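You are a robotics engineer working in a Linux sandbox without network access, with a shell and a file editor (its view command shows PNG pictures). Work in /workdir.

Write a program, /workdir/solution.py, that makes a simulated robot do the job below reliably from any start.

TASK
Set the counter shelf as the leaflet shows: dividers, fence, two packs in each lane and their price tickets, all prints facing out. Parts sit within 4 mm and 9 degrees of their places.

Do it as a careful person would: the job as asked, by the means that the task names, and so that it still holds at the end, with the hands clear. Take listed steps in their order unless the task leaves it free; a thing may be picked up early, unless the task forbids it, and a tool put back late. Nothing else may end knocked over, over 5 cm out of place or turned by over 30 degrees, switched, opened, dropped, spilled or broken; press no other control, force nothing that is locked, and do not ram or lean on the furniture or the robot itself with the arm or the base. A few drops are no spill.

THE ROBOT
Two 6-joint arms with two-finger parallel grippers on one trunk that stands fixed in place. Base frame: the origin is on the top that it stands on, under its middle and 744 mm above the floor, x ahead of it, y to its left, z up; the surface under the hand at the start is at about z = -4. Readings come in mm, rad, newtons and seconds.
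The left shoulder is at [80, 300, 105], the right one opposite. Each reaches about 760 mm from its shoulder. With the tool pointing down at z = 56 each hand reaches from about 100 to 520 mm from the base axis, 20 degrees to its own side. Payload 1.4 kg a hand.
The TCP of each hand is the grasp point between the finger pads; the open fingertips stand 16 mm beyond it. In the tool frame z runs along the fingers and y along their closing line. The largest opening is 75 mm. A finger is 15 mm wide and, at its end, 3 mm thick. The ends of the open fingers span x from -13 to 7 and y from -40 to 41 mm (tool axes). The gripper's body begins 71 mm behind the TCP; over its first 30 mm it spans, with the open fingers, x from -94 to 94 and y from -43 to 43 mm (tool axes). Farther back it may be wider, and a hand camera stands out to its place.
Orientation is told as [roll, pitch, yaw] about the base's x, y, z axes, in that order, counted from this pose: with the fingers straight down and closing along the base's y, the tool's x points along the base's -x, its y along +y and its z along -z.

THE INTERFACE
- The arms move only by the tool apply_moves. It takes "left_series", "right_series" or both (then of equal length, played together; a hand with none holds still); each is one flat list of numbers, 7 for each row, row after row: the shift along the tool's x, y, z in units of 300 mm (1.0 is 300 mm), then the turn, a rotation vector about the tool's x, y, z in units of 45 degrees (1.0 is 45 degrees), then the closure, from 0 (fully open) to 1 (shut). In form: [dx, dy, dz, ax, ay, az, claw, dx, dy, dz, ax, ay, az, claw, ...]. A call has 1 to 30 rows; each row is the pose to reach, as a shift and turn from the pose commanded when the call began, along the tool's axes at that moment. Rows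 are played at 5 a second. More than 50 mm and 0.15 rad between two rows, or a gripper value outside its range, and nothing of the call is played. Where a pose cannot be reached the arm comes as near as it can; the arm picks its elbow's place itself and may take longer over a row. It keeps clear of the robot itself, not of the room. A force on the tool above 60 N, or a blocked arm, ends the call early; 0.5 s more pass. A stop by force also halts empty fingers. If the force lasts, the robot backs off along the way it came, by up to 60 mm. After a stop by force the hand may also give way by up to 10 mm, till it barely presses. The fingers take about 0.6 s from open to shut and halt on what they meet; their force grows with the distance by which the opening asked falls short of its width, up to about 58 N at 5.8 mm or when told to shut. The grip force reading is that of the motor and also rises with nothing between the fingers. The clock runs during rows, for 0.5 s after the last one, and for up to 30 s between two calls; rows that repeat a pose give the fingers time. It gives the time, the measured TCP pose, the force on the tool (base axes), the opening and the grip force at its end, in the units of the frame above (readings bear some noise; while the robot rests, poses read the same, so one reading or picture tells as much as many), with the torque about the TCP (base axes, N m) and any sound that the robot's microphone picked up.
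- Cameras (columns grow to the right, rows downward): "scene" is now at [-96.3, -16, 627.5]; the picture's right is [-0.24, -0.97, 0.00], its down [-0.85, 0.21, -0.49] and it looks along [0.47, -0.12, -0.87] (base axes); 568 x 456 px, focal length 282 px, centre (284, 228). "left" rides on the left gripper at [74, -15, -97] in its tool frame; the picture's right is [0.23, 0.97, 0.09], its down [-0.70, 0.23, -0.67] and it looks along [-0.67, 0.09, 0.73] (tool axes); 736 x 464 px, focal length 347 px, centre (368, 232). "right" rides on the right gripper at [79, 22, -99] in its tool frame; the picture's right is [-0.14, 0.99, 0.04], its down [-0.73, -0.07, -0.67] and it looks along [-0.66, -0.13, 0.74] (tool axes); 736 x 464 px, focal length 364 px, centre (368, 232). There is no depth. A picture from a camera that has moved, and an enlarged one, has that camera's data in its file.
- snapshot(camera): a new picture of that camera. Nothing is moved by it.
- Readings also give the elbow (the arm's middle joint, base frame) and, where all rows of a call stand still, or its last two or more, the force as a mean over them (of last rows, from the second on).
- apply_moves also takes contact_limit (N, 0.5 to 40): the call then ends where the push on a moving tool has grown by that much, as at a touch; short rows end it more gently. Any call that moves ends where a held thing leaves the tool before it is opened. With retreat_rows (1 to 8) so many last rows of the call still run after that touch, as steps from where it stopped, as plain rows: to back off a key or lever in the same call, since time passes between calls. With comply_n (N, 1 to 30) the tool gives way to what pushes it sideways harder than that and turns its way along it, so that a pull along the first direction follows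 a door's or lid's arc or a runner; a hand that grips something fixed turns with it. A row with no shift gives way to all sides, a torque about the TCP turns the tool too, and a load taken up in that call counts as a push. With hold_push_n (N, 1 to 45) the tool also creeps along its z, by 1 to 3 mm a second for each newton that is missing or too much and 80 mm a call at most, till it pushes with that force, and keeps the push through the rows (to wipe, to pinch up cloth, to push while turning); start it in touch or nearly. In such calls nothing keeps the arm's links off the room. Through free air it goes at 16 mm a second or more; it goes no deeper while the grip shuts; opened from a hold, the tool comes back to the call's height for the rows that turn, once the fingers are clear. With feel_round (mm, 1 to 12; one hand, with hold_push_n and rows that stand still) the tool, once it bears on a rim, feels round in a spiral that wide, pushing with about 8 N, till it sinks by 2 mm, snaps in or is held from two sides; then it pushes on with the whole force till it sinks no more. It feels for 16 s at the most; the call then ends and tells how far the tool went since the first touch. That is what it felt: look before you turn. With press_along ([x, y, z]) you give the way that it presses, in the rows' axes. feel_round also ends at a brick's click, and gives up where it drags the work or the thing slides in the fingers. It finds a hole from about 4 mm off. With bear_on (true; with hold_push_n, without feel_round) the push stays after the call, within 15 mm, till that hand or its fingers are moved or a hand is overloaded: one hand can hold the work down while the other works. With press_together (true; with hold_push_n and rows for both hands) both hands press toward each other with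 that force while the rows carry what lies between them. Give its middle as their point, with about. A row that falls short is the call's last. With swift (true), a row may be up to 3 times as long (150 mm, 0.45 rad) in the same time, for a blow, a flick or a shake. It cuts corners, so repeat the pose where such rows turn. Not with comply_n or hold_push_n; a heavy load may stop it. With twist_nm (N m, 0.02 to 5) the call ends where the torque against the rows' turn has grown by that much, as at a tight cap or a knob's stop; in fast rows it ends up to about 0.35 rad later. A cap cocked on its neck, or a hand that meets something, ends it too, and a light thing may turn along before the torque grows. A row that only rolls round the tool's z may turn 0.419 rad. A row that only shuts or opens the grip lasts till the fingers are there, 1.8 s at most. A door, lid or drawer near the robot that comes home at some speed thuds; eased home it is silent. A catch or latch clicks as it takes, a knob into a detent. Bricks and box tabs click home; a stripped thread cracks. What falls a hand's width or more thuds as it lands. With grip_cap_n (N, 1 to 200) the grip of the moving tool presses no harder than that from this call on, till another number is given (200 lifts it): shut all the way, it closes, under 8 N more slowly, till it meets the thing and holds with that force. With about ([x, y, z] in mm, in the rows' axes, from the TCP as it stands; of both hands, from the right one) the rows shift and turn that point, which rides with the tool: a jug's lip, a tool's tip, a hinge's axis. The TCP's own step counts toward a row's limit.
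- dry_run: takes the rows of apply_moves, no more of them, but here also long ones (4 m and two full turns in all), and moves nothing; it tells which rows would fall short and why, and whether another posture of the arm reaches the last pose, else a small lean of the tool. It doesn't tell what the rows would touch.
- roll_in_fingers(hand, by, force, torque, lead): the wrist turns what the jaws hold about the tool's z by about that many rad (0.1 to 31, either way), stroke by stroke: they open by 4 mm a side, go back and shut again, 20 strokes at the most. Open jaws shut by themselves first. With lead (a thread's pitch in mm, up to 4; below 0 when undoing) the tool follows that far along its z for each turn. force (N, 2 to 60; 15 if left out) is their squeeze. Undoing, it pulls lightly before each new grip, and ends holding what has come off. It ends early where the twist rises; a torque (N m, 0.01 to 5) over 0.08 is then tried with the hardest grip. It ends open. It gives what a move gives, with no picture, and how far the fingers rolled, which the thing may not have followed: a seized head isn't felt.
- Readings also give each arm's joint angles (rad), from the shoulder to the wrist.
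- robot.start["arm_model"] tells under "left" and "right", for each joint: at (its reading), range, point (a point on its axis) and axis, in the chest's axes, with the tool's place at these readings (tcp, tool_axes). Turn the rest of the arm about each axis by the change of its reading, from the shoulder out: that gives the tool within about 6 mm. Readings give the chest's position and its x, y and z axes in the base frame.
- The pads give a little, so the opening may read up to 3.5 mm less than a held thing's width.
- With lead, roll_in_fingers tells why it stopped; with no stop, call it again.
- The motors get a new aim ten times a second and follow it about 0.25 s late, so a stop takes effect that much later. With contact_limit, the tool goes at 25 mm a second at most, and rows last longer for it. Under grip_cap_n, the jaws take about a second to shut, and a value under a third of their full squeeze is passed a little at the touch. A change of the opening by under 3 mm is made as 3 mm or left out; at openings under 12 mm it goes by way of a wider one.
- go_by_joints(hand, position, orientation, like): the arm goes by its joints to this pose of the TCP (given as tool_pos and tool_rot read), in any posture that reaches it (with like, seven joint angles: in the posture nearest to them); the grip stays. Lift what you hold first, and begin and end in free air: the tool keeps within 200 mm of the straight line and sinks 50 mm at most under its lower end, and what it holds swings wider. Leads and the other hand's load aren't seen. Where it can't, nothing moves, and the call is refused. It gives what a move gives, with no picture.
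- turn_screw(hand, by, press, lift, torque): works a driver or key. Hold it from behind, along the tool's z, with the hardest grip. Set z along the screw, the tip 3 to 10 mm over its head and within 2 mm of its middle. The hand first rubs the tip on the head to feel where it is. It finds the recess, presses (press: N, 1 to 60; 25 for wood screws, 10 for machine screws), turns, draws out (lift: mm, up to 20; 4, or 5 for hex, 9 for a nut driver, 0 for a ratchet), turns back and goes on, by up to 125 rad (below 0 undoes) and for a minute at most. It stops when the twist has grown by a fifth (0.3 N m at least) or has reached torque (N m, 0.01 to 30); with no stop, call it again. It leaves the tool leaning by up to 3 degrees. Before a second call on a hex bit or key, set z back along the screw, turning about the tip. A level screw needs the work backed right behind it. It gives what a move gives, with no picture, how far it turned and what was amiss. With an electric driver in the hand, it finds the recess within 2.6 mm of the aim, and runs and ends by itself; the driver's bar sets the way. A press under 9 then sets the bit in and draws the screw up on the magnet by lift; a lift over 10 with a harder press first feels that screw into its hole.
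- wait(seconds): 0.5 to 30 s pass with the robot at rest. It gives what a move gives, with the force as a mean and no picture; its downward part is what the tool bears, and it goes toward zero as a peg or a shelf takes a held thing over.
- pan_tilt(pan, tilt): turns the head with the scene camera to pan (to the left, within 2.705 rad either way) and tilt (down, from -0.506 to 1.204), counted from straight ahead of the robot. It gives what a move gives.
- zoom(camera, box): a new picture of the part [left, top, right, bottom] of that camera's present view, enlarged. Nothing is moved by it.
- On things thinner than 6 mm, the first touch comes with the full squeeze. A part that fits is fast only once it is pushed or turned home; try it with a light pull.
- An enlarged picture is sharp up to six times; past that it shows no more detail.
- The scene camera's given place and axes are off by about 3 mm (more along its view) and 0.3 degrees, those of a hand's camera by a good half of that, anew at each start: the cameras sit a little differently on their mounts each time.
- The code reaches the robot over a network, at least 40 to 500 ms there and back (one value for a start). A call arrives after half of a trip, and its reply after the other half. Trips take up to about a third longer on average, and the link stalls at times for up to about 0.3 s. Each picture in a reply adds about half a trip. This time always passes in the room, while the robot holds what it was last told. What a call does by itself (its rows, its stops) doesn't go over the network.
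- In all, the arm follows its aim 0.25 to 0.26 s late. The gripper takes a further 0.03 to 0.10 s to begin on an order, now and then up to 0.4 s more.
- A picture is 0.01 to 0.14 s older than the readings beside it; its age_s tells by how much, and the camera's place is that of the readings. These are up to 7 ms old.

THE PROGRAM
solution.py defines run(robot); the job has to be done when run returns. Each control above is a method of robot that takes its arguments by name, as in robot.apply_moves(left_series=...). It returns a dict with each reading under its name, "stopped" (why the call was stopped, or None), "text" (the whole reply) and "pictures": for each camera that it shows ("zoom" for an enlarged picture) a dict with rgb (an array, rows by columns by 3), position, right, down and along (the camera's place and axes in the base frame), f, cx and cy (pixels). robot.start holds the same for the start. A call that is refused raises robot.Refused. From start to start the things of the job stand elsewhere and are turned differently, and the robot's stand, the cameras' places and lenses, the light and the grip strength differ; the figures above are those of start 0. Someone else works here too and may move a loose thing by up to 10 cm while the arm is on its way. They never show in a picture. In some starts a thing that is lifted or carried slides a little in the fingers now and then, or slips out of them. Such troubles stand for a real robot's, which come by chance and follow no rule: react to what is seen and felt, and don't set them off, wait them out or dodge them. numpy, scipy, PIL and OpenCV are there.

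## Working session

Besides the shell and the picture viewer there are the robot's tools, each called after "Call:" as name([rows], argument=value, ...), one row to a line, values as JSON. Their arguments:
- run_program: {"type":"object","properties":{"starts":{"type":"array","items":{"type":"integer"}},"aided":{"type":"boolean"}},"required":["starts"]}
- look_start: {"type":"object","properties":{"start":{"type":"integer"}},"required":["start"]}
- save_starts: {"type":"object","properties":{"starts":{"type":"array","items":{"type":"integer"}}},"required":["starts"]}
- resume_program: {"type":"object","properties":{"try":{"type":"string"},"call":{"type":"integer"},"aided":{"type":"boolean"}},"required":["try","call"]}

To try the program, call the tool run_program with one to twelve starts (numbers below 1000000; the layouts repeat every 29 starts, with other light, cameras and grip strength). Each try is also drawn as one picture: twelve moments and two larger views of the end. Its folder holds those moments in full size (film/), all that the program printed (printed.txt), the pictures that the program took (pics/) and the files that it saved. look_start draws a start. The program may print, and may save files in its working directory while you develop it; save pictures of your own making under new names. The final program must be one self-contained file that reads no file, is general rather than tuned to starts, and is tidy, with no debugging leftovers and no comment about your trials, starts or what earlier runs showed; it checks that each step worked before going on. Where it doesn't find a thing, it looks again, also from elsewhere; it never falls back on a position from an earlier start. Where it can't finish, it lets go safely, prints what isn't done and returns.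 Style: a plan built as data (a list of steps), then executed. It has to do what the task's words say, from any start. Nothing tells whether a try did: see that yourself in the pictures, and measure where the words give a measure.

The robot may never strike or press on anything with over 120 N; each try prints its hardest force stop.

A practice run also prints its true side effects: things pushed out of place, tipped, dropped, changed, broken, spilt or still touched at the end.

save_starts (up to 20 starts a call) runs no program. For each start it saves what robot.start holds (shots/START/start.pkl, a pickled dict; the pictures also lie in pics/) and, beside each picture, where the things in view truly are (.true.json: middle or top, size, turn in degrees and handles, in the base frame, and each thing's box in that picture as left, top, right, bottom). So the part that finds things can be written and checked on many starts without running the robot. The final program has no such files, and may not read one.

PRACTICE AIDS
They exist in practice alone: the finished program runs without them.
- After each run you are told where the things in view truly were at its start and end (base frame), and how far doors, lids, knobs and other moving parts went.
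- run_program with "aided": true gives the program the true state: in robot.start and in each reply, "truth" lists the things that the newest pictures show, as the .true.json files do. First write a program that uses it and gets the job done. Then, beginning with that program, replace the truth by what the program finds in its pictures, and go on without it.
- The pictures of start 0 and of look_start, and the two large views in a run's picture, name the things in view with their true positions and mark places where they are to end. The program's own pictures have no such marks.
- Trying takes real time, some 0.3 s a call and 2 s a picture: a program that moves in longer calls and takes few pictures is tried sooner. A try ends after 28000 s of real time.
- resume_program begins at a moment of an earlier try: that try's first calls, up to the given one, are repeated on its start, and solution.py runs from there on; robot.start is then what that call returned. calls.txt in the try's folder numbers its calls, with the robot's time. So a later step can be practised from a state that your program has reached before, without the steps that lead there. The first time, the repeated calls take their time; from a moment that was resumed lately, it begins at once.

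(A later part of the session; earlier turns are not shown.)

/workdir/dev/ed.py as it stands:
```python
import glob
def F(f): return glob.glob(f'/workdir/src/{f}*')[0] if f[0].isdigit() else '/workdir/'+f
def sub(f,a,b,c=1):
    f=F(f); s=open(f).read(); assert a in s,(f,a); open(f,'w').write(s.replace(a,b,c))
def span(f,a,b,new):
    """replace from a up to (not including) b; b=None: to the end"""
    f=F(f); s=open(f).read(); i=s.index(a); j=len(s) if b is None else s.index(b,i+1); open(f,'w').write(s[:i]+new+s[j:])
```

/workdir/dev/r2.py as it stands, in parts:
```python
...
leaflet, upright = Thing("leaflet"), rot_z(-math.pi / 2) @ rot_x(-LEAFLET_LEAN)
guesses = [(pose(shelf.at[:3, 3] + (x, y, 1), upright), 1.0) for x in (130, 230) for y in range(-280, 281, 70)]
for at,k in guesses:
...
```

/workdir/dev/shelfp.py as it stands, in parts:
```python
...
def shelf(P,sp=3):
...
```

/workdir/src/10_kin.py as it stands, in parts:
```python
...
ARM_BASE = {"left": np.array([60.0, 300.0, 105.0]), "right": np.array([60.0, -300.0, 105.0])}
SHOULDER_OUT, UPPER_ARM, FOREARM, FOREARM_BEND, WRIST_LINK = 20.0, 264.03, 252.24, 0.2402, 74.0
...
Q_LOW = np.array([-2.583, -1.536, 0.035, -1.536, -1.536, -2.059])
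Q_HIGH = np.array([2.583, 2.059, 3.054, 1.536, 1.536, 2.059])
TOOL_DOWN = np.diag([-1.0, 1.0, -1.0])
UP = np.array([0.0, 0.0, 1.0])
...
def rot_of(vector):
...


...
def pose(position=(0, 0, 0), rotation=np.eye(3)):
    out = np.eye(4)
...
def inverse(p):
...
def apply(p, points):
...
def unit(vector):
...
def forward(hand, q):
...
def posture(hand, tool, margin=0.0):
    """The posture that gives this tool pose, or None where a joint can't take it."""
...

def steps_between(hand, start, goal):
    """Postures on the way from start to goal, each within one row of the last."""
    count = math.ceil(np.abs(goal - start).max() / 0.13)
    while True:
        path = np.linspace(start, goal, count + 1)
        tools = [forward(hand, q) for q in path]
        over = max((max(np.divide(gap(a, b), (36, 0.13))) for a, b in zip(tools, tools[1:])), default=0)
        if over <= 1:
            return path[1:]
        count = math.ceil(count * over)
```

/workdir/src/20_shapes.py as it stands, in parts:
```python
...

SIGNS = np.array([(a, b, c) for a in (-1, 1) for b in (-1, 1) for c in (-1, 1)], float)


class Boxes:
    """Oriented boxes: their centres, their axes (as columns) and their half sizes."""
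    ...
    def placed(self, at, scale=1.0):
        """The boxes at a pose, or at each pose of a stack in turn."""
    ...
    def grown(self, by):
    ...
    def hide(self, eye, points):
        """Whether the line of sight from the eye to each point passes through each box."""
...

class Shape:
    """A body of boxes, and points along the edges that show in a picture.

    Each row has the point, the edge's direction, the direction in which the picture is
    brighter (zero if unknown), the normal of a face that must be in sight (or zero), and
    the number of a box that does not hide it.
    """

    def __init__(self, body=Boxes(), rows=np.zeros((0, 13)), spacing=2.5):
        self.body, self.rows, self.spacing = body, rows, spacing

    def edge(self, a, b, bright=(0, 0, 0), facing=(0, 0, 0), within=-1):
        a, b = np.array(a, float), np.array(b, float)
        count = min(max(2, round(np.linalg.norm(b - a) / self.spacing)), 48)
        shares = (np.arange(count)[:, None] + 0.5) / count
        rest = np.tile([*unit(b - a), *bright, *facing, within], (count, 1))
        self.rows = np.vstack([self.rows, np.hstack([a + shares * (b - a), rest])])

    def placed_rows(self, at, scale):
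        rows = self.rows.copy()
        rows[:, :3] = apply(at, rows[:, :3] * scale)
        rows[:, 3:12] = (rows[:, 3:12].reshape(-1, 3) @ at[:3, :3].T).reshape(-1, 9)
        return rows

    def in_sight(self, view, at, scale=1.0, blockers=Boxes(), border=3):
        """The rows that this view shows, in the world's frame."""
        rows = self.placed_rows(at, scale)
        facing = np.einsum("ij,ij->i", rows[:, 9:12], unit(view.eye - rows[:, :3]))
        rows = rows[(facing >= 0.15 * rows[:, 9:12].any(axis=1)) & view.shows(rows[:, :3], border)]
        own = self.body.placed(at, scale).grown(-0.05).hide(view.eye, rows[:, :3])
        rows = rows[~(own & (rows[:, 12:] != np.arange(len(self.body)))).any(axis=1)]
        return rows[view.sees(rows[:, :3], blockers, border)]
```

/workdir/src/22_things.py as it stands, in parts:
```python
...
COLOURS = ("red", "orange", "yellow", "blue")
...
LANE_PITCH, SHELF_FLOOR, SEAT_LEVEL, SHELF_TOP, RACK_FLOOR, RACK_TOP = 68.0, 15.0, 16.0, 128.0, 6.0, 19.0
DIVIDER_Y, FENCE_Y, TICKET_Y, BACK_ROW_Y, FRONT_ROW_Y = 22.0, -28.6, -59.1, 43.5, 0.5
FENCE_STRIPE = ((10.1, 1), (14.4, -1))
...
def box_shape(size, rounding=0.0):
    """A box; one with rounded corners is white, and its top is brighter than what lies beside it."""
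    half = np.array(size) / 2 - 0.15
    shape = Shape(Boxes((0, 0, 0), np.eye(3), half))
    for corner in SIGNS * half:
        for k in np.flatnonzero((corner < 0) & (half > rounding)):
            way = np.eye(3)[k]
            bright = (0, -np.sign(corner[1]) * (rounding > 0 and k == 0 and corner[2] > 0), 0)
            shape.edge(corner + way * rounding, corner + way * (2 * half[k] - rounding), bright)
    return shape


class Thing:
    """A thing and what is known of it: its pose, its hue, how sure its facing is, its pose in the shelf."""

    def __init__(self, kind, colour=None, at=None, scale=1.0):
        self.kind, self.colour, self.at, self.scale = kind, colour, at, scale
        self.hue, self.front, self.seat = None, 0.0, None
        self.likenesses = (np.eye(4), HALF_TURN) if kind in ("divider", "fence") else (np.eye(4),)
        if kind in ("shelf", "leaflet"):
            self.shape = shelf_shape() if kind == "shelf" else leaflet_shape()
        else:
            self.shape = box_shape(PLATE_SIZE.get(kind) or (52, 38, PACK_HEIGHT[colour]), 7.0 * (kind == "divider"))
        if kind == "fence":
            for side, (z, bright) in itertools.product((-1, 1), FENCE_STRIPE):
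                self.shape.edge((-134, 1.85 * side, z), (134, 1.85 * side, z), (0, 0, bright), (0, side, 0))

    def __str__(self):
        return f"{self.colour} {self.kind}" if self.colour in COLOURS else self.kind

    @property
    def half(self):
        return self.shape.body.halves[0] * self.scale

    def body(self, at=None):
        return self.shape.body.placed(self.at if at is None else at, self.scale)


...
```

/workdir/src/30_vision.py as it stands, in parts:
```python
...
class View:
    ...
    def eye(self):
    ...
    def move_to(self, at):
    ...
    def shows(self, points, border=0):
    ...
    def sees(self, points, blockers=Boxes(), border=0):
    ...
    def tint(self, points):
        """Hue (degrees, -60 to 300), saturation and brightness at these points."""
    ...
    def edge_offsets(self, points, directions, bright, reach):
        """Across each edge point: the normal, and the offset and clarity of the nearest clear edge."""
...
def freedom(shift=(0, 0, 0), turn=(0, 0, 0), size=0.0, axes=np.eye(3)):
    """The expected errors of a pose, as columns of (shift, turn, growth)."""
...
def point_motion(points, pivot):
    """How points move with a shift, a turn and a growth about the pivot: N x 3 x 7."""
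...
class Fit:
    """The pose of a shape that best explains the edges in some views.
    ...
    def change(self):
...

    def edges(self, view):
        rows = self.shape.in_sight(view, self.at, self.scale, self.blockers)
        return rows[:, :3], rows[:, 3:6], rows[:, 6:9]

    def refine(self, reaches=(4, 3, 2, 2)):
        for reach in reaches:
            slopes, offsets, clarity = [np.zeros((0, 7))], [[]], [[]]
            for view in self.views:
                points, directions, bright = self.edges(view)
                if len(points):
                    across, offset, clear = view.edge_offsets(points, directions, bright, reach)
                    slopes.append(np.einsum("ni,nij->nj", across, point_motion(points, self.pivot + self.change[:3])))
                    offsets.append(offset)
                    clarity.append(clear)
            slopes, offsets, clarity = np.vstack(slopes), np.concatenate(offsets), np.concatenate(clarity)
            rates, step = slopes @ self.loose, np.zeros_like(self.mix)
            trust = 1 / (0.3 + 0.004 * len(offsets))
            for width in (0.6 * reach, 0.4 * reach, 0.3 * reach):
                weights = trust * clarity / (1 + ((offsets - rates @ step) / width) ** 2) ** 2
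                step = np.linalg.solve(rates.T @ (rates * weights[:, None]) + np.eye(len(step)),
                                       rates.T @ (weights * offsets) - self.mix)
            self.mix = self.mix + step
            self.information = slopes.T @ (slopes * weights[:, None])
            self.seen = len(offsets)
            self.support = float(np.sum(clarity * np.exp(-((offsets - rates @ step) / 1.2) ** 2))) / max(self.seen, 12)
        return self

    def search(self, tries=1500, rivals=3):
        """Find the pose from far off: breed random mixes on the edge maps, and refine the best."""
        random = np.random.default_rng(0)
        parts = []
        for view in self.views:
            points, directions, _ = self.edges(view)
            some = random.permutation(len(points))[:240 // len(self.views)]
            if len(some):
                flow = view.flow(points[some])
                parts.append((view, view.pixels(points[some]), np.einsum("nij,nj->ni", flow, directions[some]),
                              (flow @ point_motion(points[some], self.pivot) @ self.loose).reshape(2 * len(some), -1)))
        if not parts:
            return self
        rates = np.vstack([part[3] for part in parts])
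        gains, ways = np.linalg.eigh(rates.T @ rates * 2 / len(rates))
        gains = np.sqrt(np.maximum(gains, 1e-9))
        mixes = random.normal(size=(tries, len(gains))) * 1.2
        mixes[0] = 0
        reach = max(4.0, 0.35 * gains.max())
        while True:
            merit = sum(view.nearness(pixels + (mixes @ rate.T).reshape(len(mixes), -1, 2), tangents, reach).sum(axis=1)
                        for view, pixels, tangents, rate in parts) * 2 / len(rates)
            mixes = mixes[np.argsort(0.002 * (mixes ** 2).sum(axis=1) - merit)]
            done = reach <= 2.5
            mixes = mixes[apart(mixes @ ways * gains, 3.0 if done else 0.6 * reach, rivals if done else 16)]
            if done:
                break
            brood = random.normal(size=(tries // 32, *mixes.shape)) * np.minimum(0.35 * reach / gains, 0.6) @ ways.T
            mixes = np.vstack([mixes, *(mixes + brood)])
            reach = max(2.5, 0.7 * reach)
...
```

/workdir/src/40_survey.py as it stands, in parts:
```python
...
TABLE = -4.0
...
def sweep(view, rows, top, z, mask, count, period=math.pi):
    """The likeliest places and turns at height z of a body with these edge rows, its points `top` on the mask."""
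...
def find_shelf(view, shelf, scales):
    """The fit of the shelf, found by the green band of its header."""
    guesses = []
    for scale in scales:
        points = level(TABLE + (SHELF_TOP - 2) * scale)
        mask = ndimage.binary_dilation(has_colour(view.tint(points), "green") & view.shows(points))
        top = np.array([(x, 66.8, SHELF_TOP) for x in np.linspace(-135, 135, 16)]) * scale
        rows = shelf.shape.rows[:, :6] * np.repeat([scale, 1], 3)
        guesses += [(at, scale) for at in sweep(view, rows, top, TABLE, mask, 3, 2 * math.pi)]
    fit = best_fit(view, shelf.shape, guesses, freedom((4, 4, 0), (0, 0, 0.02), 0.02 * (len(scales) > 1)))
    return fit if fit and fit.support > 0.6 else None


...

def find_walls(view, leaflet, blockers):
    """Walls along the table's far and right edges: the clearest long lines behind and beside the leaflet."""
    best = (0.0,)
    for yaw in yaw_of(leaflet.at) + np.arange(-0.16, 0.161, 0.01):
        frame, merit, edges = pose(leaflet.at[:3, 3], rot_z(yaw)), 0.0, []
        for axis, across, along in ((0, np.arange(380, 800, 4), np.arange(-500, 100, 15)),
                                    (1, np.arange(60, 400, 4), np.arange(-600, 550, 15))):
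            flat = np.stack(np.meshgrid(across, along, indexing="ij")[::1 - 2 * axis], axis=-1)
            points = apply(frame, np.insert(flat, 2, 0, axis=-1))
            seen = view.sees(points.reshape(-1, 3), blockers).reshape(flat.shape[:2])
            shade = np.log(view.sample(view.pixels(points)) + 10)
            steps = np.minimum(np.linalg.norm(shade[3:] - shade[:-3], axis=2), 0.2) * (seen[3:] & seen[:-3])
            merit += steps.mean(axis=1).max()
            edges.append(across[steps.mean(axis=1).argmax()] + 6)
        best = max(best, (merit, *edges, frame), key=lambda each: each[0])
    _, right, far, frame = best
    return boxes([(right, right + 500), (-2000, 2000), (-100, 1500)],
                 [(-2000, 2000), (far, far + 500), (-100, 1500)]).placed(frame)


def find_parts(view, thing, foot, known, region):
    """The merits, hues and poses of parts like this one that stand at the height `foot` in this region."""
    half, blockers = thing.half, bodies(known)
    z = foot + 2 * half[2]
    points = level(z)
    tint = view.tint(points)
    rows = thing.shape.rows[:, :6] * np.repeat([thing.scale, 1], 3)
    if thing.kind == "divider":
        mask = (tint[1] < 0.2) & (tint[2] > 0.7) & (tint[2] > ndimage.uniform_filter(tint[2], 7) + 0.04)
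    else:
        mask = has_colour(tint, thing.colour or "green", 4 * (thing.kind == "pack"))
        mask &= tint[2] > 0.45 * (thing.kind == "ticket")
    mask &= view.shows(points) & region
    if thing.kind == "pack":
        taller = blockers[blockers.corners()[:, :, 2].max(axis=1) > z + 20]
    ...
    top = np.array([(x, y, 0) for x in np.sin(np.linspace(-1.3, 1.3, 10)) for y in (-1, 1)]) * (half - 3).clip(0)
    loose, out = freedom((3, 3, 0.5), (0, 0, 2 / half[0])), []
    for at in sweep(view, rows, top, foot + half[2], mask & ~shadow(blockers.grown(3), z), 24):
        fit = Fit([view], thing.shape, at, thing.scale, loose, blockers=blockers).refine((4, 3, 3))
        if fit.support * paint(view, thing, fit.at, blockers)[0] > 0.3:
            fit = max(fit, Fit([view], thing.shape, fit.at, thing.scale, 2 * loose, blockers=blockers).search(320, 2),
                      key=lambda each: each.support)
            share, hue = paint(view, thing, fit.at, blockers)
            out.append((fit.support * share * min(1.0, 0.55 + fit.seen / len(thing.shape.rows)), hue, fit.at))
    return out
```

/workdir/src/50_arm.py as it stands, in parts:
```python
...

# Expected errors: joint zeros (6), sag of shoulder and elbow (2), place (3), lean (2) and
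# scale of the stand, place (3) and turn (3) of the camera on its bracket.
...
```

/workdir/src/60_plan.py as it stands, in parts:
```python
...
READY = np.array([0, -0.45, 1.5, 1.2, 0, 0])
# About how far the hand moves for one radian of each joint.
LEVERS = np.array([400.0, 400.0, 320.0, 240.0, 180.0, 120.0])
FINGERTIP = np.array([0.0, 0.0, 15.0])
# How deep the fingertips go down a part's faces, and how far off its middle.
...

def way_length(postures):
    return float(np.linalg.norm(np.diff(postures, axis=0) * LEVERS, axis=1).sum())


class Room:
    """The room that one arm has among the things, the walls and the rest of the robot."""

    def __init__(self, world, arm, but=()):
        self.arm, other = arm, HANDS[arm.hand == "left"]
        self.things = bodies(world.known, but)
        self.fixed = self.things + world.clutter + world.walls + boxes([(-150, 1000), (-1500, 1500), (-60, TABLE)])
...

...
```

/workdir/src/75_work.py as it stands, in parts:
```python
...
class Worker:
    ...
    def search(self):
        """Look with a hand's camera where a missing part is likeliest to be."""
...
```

View /workdir/v/a.png

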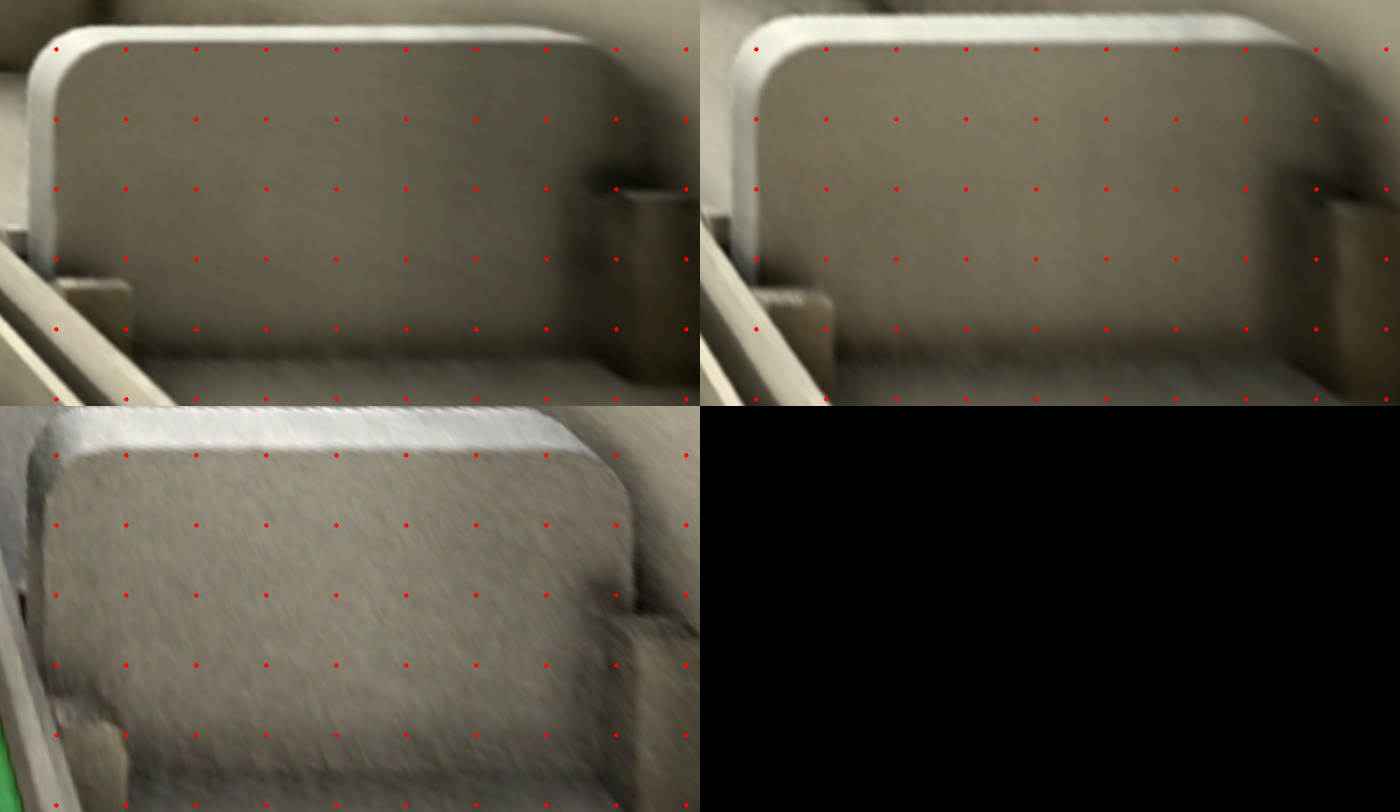

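```bash
cd /workdir && cp -r src dev/old/src_025 && PYTHONPATH=dev python - <<'E'
from ed import *
span('20','class Shape:',None,'''class Shape:
    """A body of boxes, and points along the edges that show in a picture.

    Each row has the point, the edge's direction, the direction in which the picture is brighter (zero if
    unknown), the normal of a face that must be in sight (or zero), the number of a box that does not hide it,
    whether that face is round and shows an edge only where it turns away, and the point's weight in a fit.
    """

    def __init__(self, body=Boxes(), rows=np.zeros((0, 15)), spacing=2.5):
        self.body, self.rows, self.spacing = body, rows, spacing

    def edge(self, a, b, bright=(0, 0, 0), facing=(0, 0, 0), within=-1, contour=False):
        a, b = np.array(a, float), np.array(b, float)
        count = min(max(2, round(np.linalg.norm(b - a) / self.spacing)), 48)
        shares = (np.arange(count)[:, None] + 0.5) / count
        rest = [*unit(b - a), *bright, *facing, within, contour, 1 / (POINT_NOISE ** 2 + count * EDGE_NOISE ** 2)]
        self.rows = np.vstack([self.rows, np.hstack([a + shares * (b - a), np.tile(rest, (count, 1))])])

    def lines(self, scale):
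        """The points and directions of the sharp edges."""
        return self.rows[self.rows[:, 13] == 0, :6] * np.repeat([scale, 1], 3)

    def placed_rows(self, at, scale):
        rows = self.rows.copy()
        rows[:, :3] = apply(at, rows[:, :3] * scale)
        rows[:, 3:12] = (rows[:, 3:12].reshape(-1, 3) @ at[:3, :3].T).reshape(-1, 9)
        return rows

    def in_sight(self, view, at, scale=1.0, blockers=Boxes(), border=3):
        """The rows that this view shows, in the world's frame."""
        rows = self.placed_rows(at, scale)
        sight = unit(view.eye - rows[:, :3])
        along = np.einsum("ij,ij->i", sight, rows[:, 3:6])
        facing = np.einsum("ij,ij->i", unit(sight - along[:, None] * rows[:, 3:6]), rows[:, 9:12])
        turned = np.where(rows[:, 13], np.abs(facing) < 0.16, facing >= 0.15 * rows[:, 9:12].any(axis=1))
        rows = rows[turned & (np.abs(along) < 0.97) & view.shows(rows[:, :3], border)]
        own = self.body.placed(at, scale).grown(-0.05).hide(view.eye, rows[:, :3])
        rows = rows[~(own & (rows[:, 12:13] != np.arange(len(self.body)))).any(axis=1)]
        return rows[view.sees(rows[:, :3], blockers, border)]
''')
sub('20','''for c in (-1, 1)], float)
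''','''for c in (-1, 1)], float)
# By how many pixels a picture may misplace one point of an edge, and an edge as a whole.
POINT_NOISE, EDGE_NOISE = 0.55, 0.45
''')
sub('22','''            shape.edge(corner + way * rounding, corner + way * (2 * half[k] - rounding), bright)
''','''            shape.edge(corner + way * rounding, corner + way * (2 * half[k] - rounding), bright)
    for corner, angle in itertools.product(SIGNS[SIGNS[:, 1] < 0], np.radians((9, 27, 45, 63, 81)) if rounding else ()):
        normal = corner * (math.cos(angle), 0, math.sin(angle))
        point = corner * (half - (rounding, 0, rounding)) + rounding * normal
        shape.edge(point, point * (1, -1, 1), facing=normal, within=0, contour=True)
''')
sub('22','7.0 * (kind','8.5 * (kind')
sub('22','= 22.0, -28.6','= 21.4, -28.6')
span('30','    def edges(self, view):','            self.mix = self.mix + step','''    def edges(self, view):
        rows = self.shape.in_sight(view, self.at, self.scale, self.blockers)
        return rows[:, :3], rows[:, 3:6], rows[:, 6:9], rows[:, 14]

    def refine(self, reaches=(4, 3, 2, 2)):
        for reach in reaches:
            table = [np.zeros((0, 10))]
            for view in self.views:
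                points, directions, bright, trust = self.edges(view)
                if len(points):
                    across, offsets, clarity = view.edge_offsets(points, directions, bright, reach)
                    slopes = np.einsum("ni,nij->nj", across, point_motion(points, self.pivot + self.change[:3]))
                    table.append(np.column_stack([slopes, offsets, clarity, trust]))
            table = np.vstack(table)
            slopes, (offsets, clarity, trust) = table[:, :7], table[:, 7:].T
            rates, step = slopes @ self.loose, np.zeros_like(self.mix)
            for width in (0.6 * reach, 0.4 * reach, 0.3 * reach):
                weights = trust * clarity / (1 + ((offsets - rates @ step) / width) ** 2) ** 2
                step = np.linalg.solve(rates.T @ (rates * weights[:, None]) + np.eye(len(step)),
                                       rates.T @ (weights * offsets) - self.mix)
''')
span('30','            points, directions, _ = self.edges(view)','        gains, ways','''            points, directions, _, trust = self.edges(view)
            some = random.permutation(len(points))[:240 // len(self.views)]
            if len(some):
                flow = view.flow(points[some])
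                rate = (flow @ point_motion(points[some], self.pivot) @ self.loose).reshape(2 * len(some), -1)
                parts.append((view, view.pixels(points[some]), np.einsum("nij,nj->ni", flow, directions[some]),
                              rate, np.sqrt(trust[some])))
        if not parts:
            return self
        rates, total = np.vstack([part[3] for part in parts]), sum(part[4].sum() for part in parts)
''')
sub('30','''tangents, reach).sum(axis=1)
                        for view, pixels, tangents, rate in parts) * 2 / len(rates)''','''tangents, reach) @ weights
                        for view, pixels, tangents, rate, weights in parts) / total''')
sub('40','''        rows = shelf.shape.rows[:, :6] * np.repeat([scale, 1], 3)
        guesses += [(at, scale) for at in sweep(view, rows, top, TABLE, mask, 3, 2 * math.pi)]''','''        guesses += [(at, scale) for at in sweep(view, shelf.shape.lines(scale), top, TABLE, mask, 3, 2 * math.pi)]''')
sub('40','thing.shape.rows[:, :6] * np.repeat([thing.scale, 1], 3)','thing.shape.lines(thing.scale)')
sub('40','len(thing.shape.rows)','len(thing.shape.lines(1))')
span('40','    guesses = [(pose(shelf.at[:3, 3] + (x, y, 1)','def find_walls','''    fits = []
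    for x, y in itertools.product((130, 180, 230), range(-210, 211, 70)):
        rough = Fit([overview], leaflet.shape, pose(shelf.at[:3, 3] + (x, y, 1), upright), 1.0,
                    freedom((25, 30, 0), (0, 0, 0.13), 0.04), blockers=shelf.body()).search(700, 2)
        fits.append(Fit([view], leaflet.shape, rough.at, rough.scale, freedom((5, 5, 0), (0, 0, 0.015), 0.015),
                        blockers=shelf.body()).search(700, 2))
    patches = np.array([[(x + a, 0, z + b) for a in range(-5, 6) for b in range(-4, 5)]
                        for x, z in ((127, 214), (145.5, 213), (164, 209), (183, 207))])
    for fit in sorted(fits, key=lambda each: (0.5 - each.support) * each.seen):
        hues, saturations, _ = np.median(view.tint(apply(fit.at, fit.scale * patches)), axis=2)
        if fit.support > 0.6 and saturations.min() > 0.15 and np.diff(np.sort(hues)).min() > 8:
            leaflet.at, leaflet.scale = fit.at, fit.scale
            return leaflet, [COLOURS[rank] for rank in np.argsort(np.argsort(hues))]
    return None, None


''')
span('50','# Expected errors',None,'''# Expected errors: joint zeros (6), sag of shoulder and elbow (2), place (3), lean (2) and scale of the stand.
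# Then shifts and turns: of the camera on its bracket, of the tool as it is just now, and of a held part.
ERROR_SPREAD = np.repeat([0.03, 0.006, 7.0, 0.004, 0.008, 1.3, 0.003, 1.8, 0.005, 0], [6, 2, 3, 2, 1, 3, 3, 3, 3, 6])
BRACKET, PASSING, SLIDE = slice(14, 20), slice(20, 26), slice(26, 32)
# How a part may have shifted and turned between the fingers, in the tool's axes.
SLIDING = np.array([1.0, 0.3, 1.0, 0.003, 0.02, 0.003])


def nudge(change):
    return pose(change[:3], rot_of(change[3:]))


class Arm:
    """Maps between postures as read and poses in the world, and learns that map from pictures (a Kalman filter)."""

    def __init__(self, hand, mount):
        self.hand, self.mount, self.base = hand, mount, ARM_BASE[hand]
        self.q = self.opening = None
        self.part = self.grasp = None  # what the hand holds, and its pose in the tool's frame when it was taken
        self.forget()

    def forget(self):
        self.errors, self.covariance, self.sightings = 0 * ERROR_SPREAD, np.diag(ERROR_SPREAD ** 2), 0

    def arrive(self, q):
        """The farther the arm has gone, the less is left of the tool's passing error."""
        kept = np.ones_like(self.errors)
        kept[PASSING] = 0.96 * math.exp(-way_length([q if self.q is None else self.q, q]) / 600)
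        self.q, self.errors = q, kept * self.errors
        self.covariance = np.outer(kept, kept) * self.covariance + np.diag((1 - kept ** 2) * ERROR_SPREAD ** 2)

    def hold(self, part, grasp=None):
        self.part, self.grasp = part, grasp
        self.errors[SLIDE] = self.covariance[SLIDE] = self.covariance[:, SLIDE] = 0

    def expect_slide(self, size):
        self.covariance[SLIDE, SLIDE] += np.diag(size * SLIDING) ** 2

    @staticmethod
    def bend(q, errors):
        upper, fore = math.sin(q[1]), math.sin(q[1] + q[2] - FOREARM_BEND)
        return errors[:6] + (0, errors[6] * (upper + 0.7 * fore), errors[7] * fore, 0, 0, 0)

    def tool(self, q=None, errors=None):
        q, errors = self.q if q is None else q, self.errors if errors is None else errors
        tool, lean, passing = forward(self.hand, q + self.bend(q, errors)), rot_of((*errors[11:13], 0)), errors[PASSING]
        position = self.base + errors[8:11] + passing[:3] + (1 + errors[13]) * lean @ (tool[:3, 3] - self.base)
        return pose(position, rot_of(passing[3:]) @ lean @ tool[:3, :3])

    def camera(self, q=None, errors=None):
        return self.tool(q, errors) @ self.mount @ nudge((self.errors if errors is None else errors)[BRACKET])

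    def held(self, errors=None):
        """The held part's pose in the tool's frame."""
        return nudge((self.errors if errors is None else errors)[SLIDE]) @ self.grasp

    def load(self):
        return self.part.body(self.held()) if self.part else Boxes()

    def reach(self, tool, margin=0.0):
        """The posture that brings the tool to this pose, or None."""
        errors, passing, lean = self.errors, self.errors[PASSING], rot_of((*self.errors[11:13], 0))
        position = self.base + lean.T @ (tool[:3, 3] - self.base - errors[8:11] - passing[:3]) / (1 + errors[13])
        bent = posture(self.hand, pose(position, lean.T @ rot_of(-passing[3:]) @ tool[:3, :3]), -0.2)
        if bent is None:
            return None
        q = bent - self.bend(bent - errors[:6], errors)
        return q if min((q - Q_LOW).min(), (Q_HIGH - q).min()) >= margin else None

    def reach_leaning(self, tool, pivot, most, margin=0.03):
        """As reach, but the tool may lean outward about the pivot, by as little as will do."""
        across = unit(np.cross(tool[:3, 3] - self.base, UP))
        for lean in np.arange(0, most + 1e-6, 0.025):
            q = self.reach(pose(pivot, rot_of(lean * across)) @ pose(-pivot) @ tool, margin)
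            if q is not None:
                return q
        return None

    def rates(self, seems, pivot):
        """How a pose that depends on the errors shifts, and turns about the pivot, with each of them."""
        undo, steps = inverse(seems(self.errors)), np.maximum(0.01 * ERROR_SPREAD, 1e-4)
        moves = np.array([seems(self.errors + step) @ undo for step in np.diag(steps)])
        return np.hstack([moves[:, :3] @ (*pivot, 1) - pivot, moves[:, (2, 0, 1), (1, 2, 0)]]).T / steps

    def doubt(self, q):
        """The variance of the TCP's place in this posture, as the hand's camera would judge it."""
        rates = self.rates(lambda errors: self.camera(q, errors), self.tool(q)[:3, 3])[:3]
        return np.trace(rates @ self.covariance @ rates.T)

    def learn(self, view, shape, scale, seems, noise, blockers):
        """Learn from a shape whose pose in the view is seems(errors). Returns the fit."""
        tcp = self.tool()[:3, 3]
        rates = self.rates(seems, tcp)
        gain = self.covariance @ rates.T
        spread = rates @ gain + np.diag(np.repeat([noise, noise / 350], 3) ** 2)
        loose = np.vstack([np.linalg.cholesky(spread), np.zeros(6)])
        fit = Fit([view], shape, seems(self.errors), scale, loose, tcp, blockers)
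        if fit.search(5000 if self.sightings < 4 else 800).verdict:
            information = fit.information[:6, :6]
            self.errors = self.errors + gain @ np.linalg.solve(spread, fit.change[:6])
            self.covariance -= gain @ information @ np.linalg.solve(np.eye(6) + spread @ information, gain.T)
            self.covariance = (self.covariance + self.covariance.T) / 2
        return fit

    def locate(self, view, scenery, noise):
        """Learn from how the hand's view shows scenery whose places are known this well. Returns the verdict."""
        fit = self.learn(view, scenery, 1.0, lambda errors: view.at @ inverse(self.camera(None, errors)), noise,
                         self.load().placed(self.tool()).grown(2.5))
        view.move_to(self.camera())
        self.sightings += bool(fit.verdict) and fit.seen > 150
        return fit.verdict

    def watch_part(self, view, blockers, from_hand):
        """Learn from how the hand's view or the scene camera's shows the held part. Returns the verdict."""
        def seems(errors):
            at = self.tool(None, errors) @ self.held(errors)
            return view.at @ inverse(self.camera(None, errors)) @ at if from_hand else at

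        return self.learn(view, self.part.shape, self.part.scale, seems, 0.3 if from_hand else 0.7, blockers).verdict
''')
sub('30','''    @property
    def scale(self):''','''    @property
    def verdict(self):
        """Whether the views show the shape; None if too little of it is in sight."""
        return self.support > 0.4 if self.seen >= 25 else None

    @property
    def scale(self):''')
# way_length moves to kinematics
sub('60','''# About how far the hand moves for one radian of each joint.
LEVERS = np.array([400.0, 400.0, 320.0, 240.0, 180.0, 120.0])
''','')
span('60','def way_length','class Room','')
sub('10','TOOL_DOWN =','''# About how far the hand moves for one radian of each joint.
LEVERS = np.array([400.0, 400.0, 320.0, 240.0, 180.0, 120.0])
TOOL_DOWN =''')
sub('10','def steps_between','''def way_length(postures):
    return float(np.linalg.norm(np.diff(postures, axis=0) * LEVERS, axis=1).sum())


def steps_between''')
E
grep -h watch runs/02[45]*/log.txt | grep -v start8 | grep -oE ' s[0-9.]+/[0-9]+' | awk -F'[s/]' '{h[int($2*20)]++} END{for(k in h) print k/20,h[k]}' | sort -n | tr '\n' ';'; grep -c watch runs/025*/log.txt | tr '\n' ' '; grep watch runs/02[45]*/log.txt | grep -v start8 | grep -E ' s0\.[0-6]' | cut -c1-90 | head -20
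```

```text
0.2 7;0.25 22;0.3 13;0.35 9;0.4 21;0.45 2;0.5 4;0.55 23;0.6 11;0.65 1;0.7 2;0.75 4;0.8 1;0.85 4;0.9 2;runs/025_start0/log.txt:2 runs/025_start1/log.txt:14 runs/025_start10/log.txt:0 runs/025_start11/log.txt:0 runs/025_start14/log.txt:0 runs/025_start2/log.txt:2 runs/025_start3/log.txt:0 runs/025_start4/log.txt:0 runs/025_start5/log.txt:5 runs/025_start6/log.txt:0 runs/025_start7/log.txt:1 runs/025_start8/log.txt:99 runs/024_start22/log.txt:   261 c140   watch #49 s0.58/7 [-0.1  0.   0. ]
runs/025_start1/log.txt:   274 c155   watch #54 s0.51/994 [-0.  0. -0.]
runs/025_start1/log.txt:   278 c158   watch #57 s0.63/878 [ 0.  0. -0.]
runs/025_start1/log.txt:   281 c161   watch #60 s0.57/863 [-0. -0. -0.]
runs/025_start1/log.txt:   539 c301   watch #128 s0.38/6 [-0.1 -0.1 -0.1]
runs/025_start1/log.txt:   798 c445   watch #187 s0.64/551 [-0.  0.  0.]
runs/025_start1/log.txt:   803 c448   watch #190 s0.63/547 [ 0.  0. -0.]
runs/025_start1/log.txt:   886 c496   watch #208 s0.53/13 [ 0. -0.  0.]
runs/025_start1/log.txt:   899 c499   watch #210 s0.57/7 [ 0.1  0.1 -0. ]
runs/025_start1/log.txt:   915 c509   watch #214 s0.41/5 [0.1 0.1 0. ]
runs/025_start1/log.txt:   919 c511   watch #215 s0.63/534 [-0. -0. -0.]
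runs/025_start1/log.txt:   923 c514   watch #218 s0.61/491 [0. 0. 0.]
runs/025_start1/log.txt:   926 c517   watch #221 s0.63/483 [ 0. -0.  0.]
runs/025_start7/log.txt:   369 c270   watch #56 s0.65/839 [0.1 0.  0. ]
```

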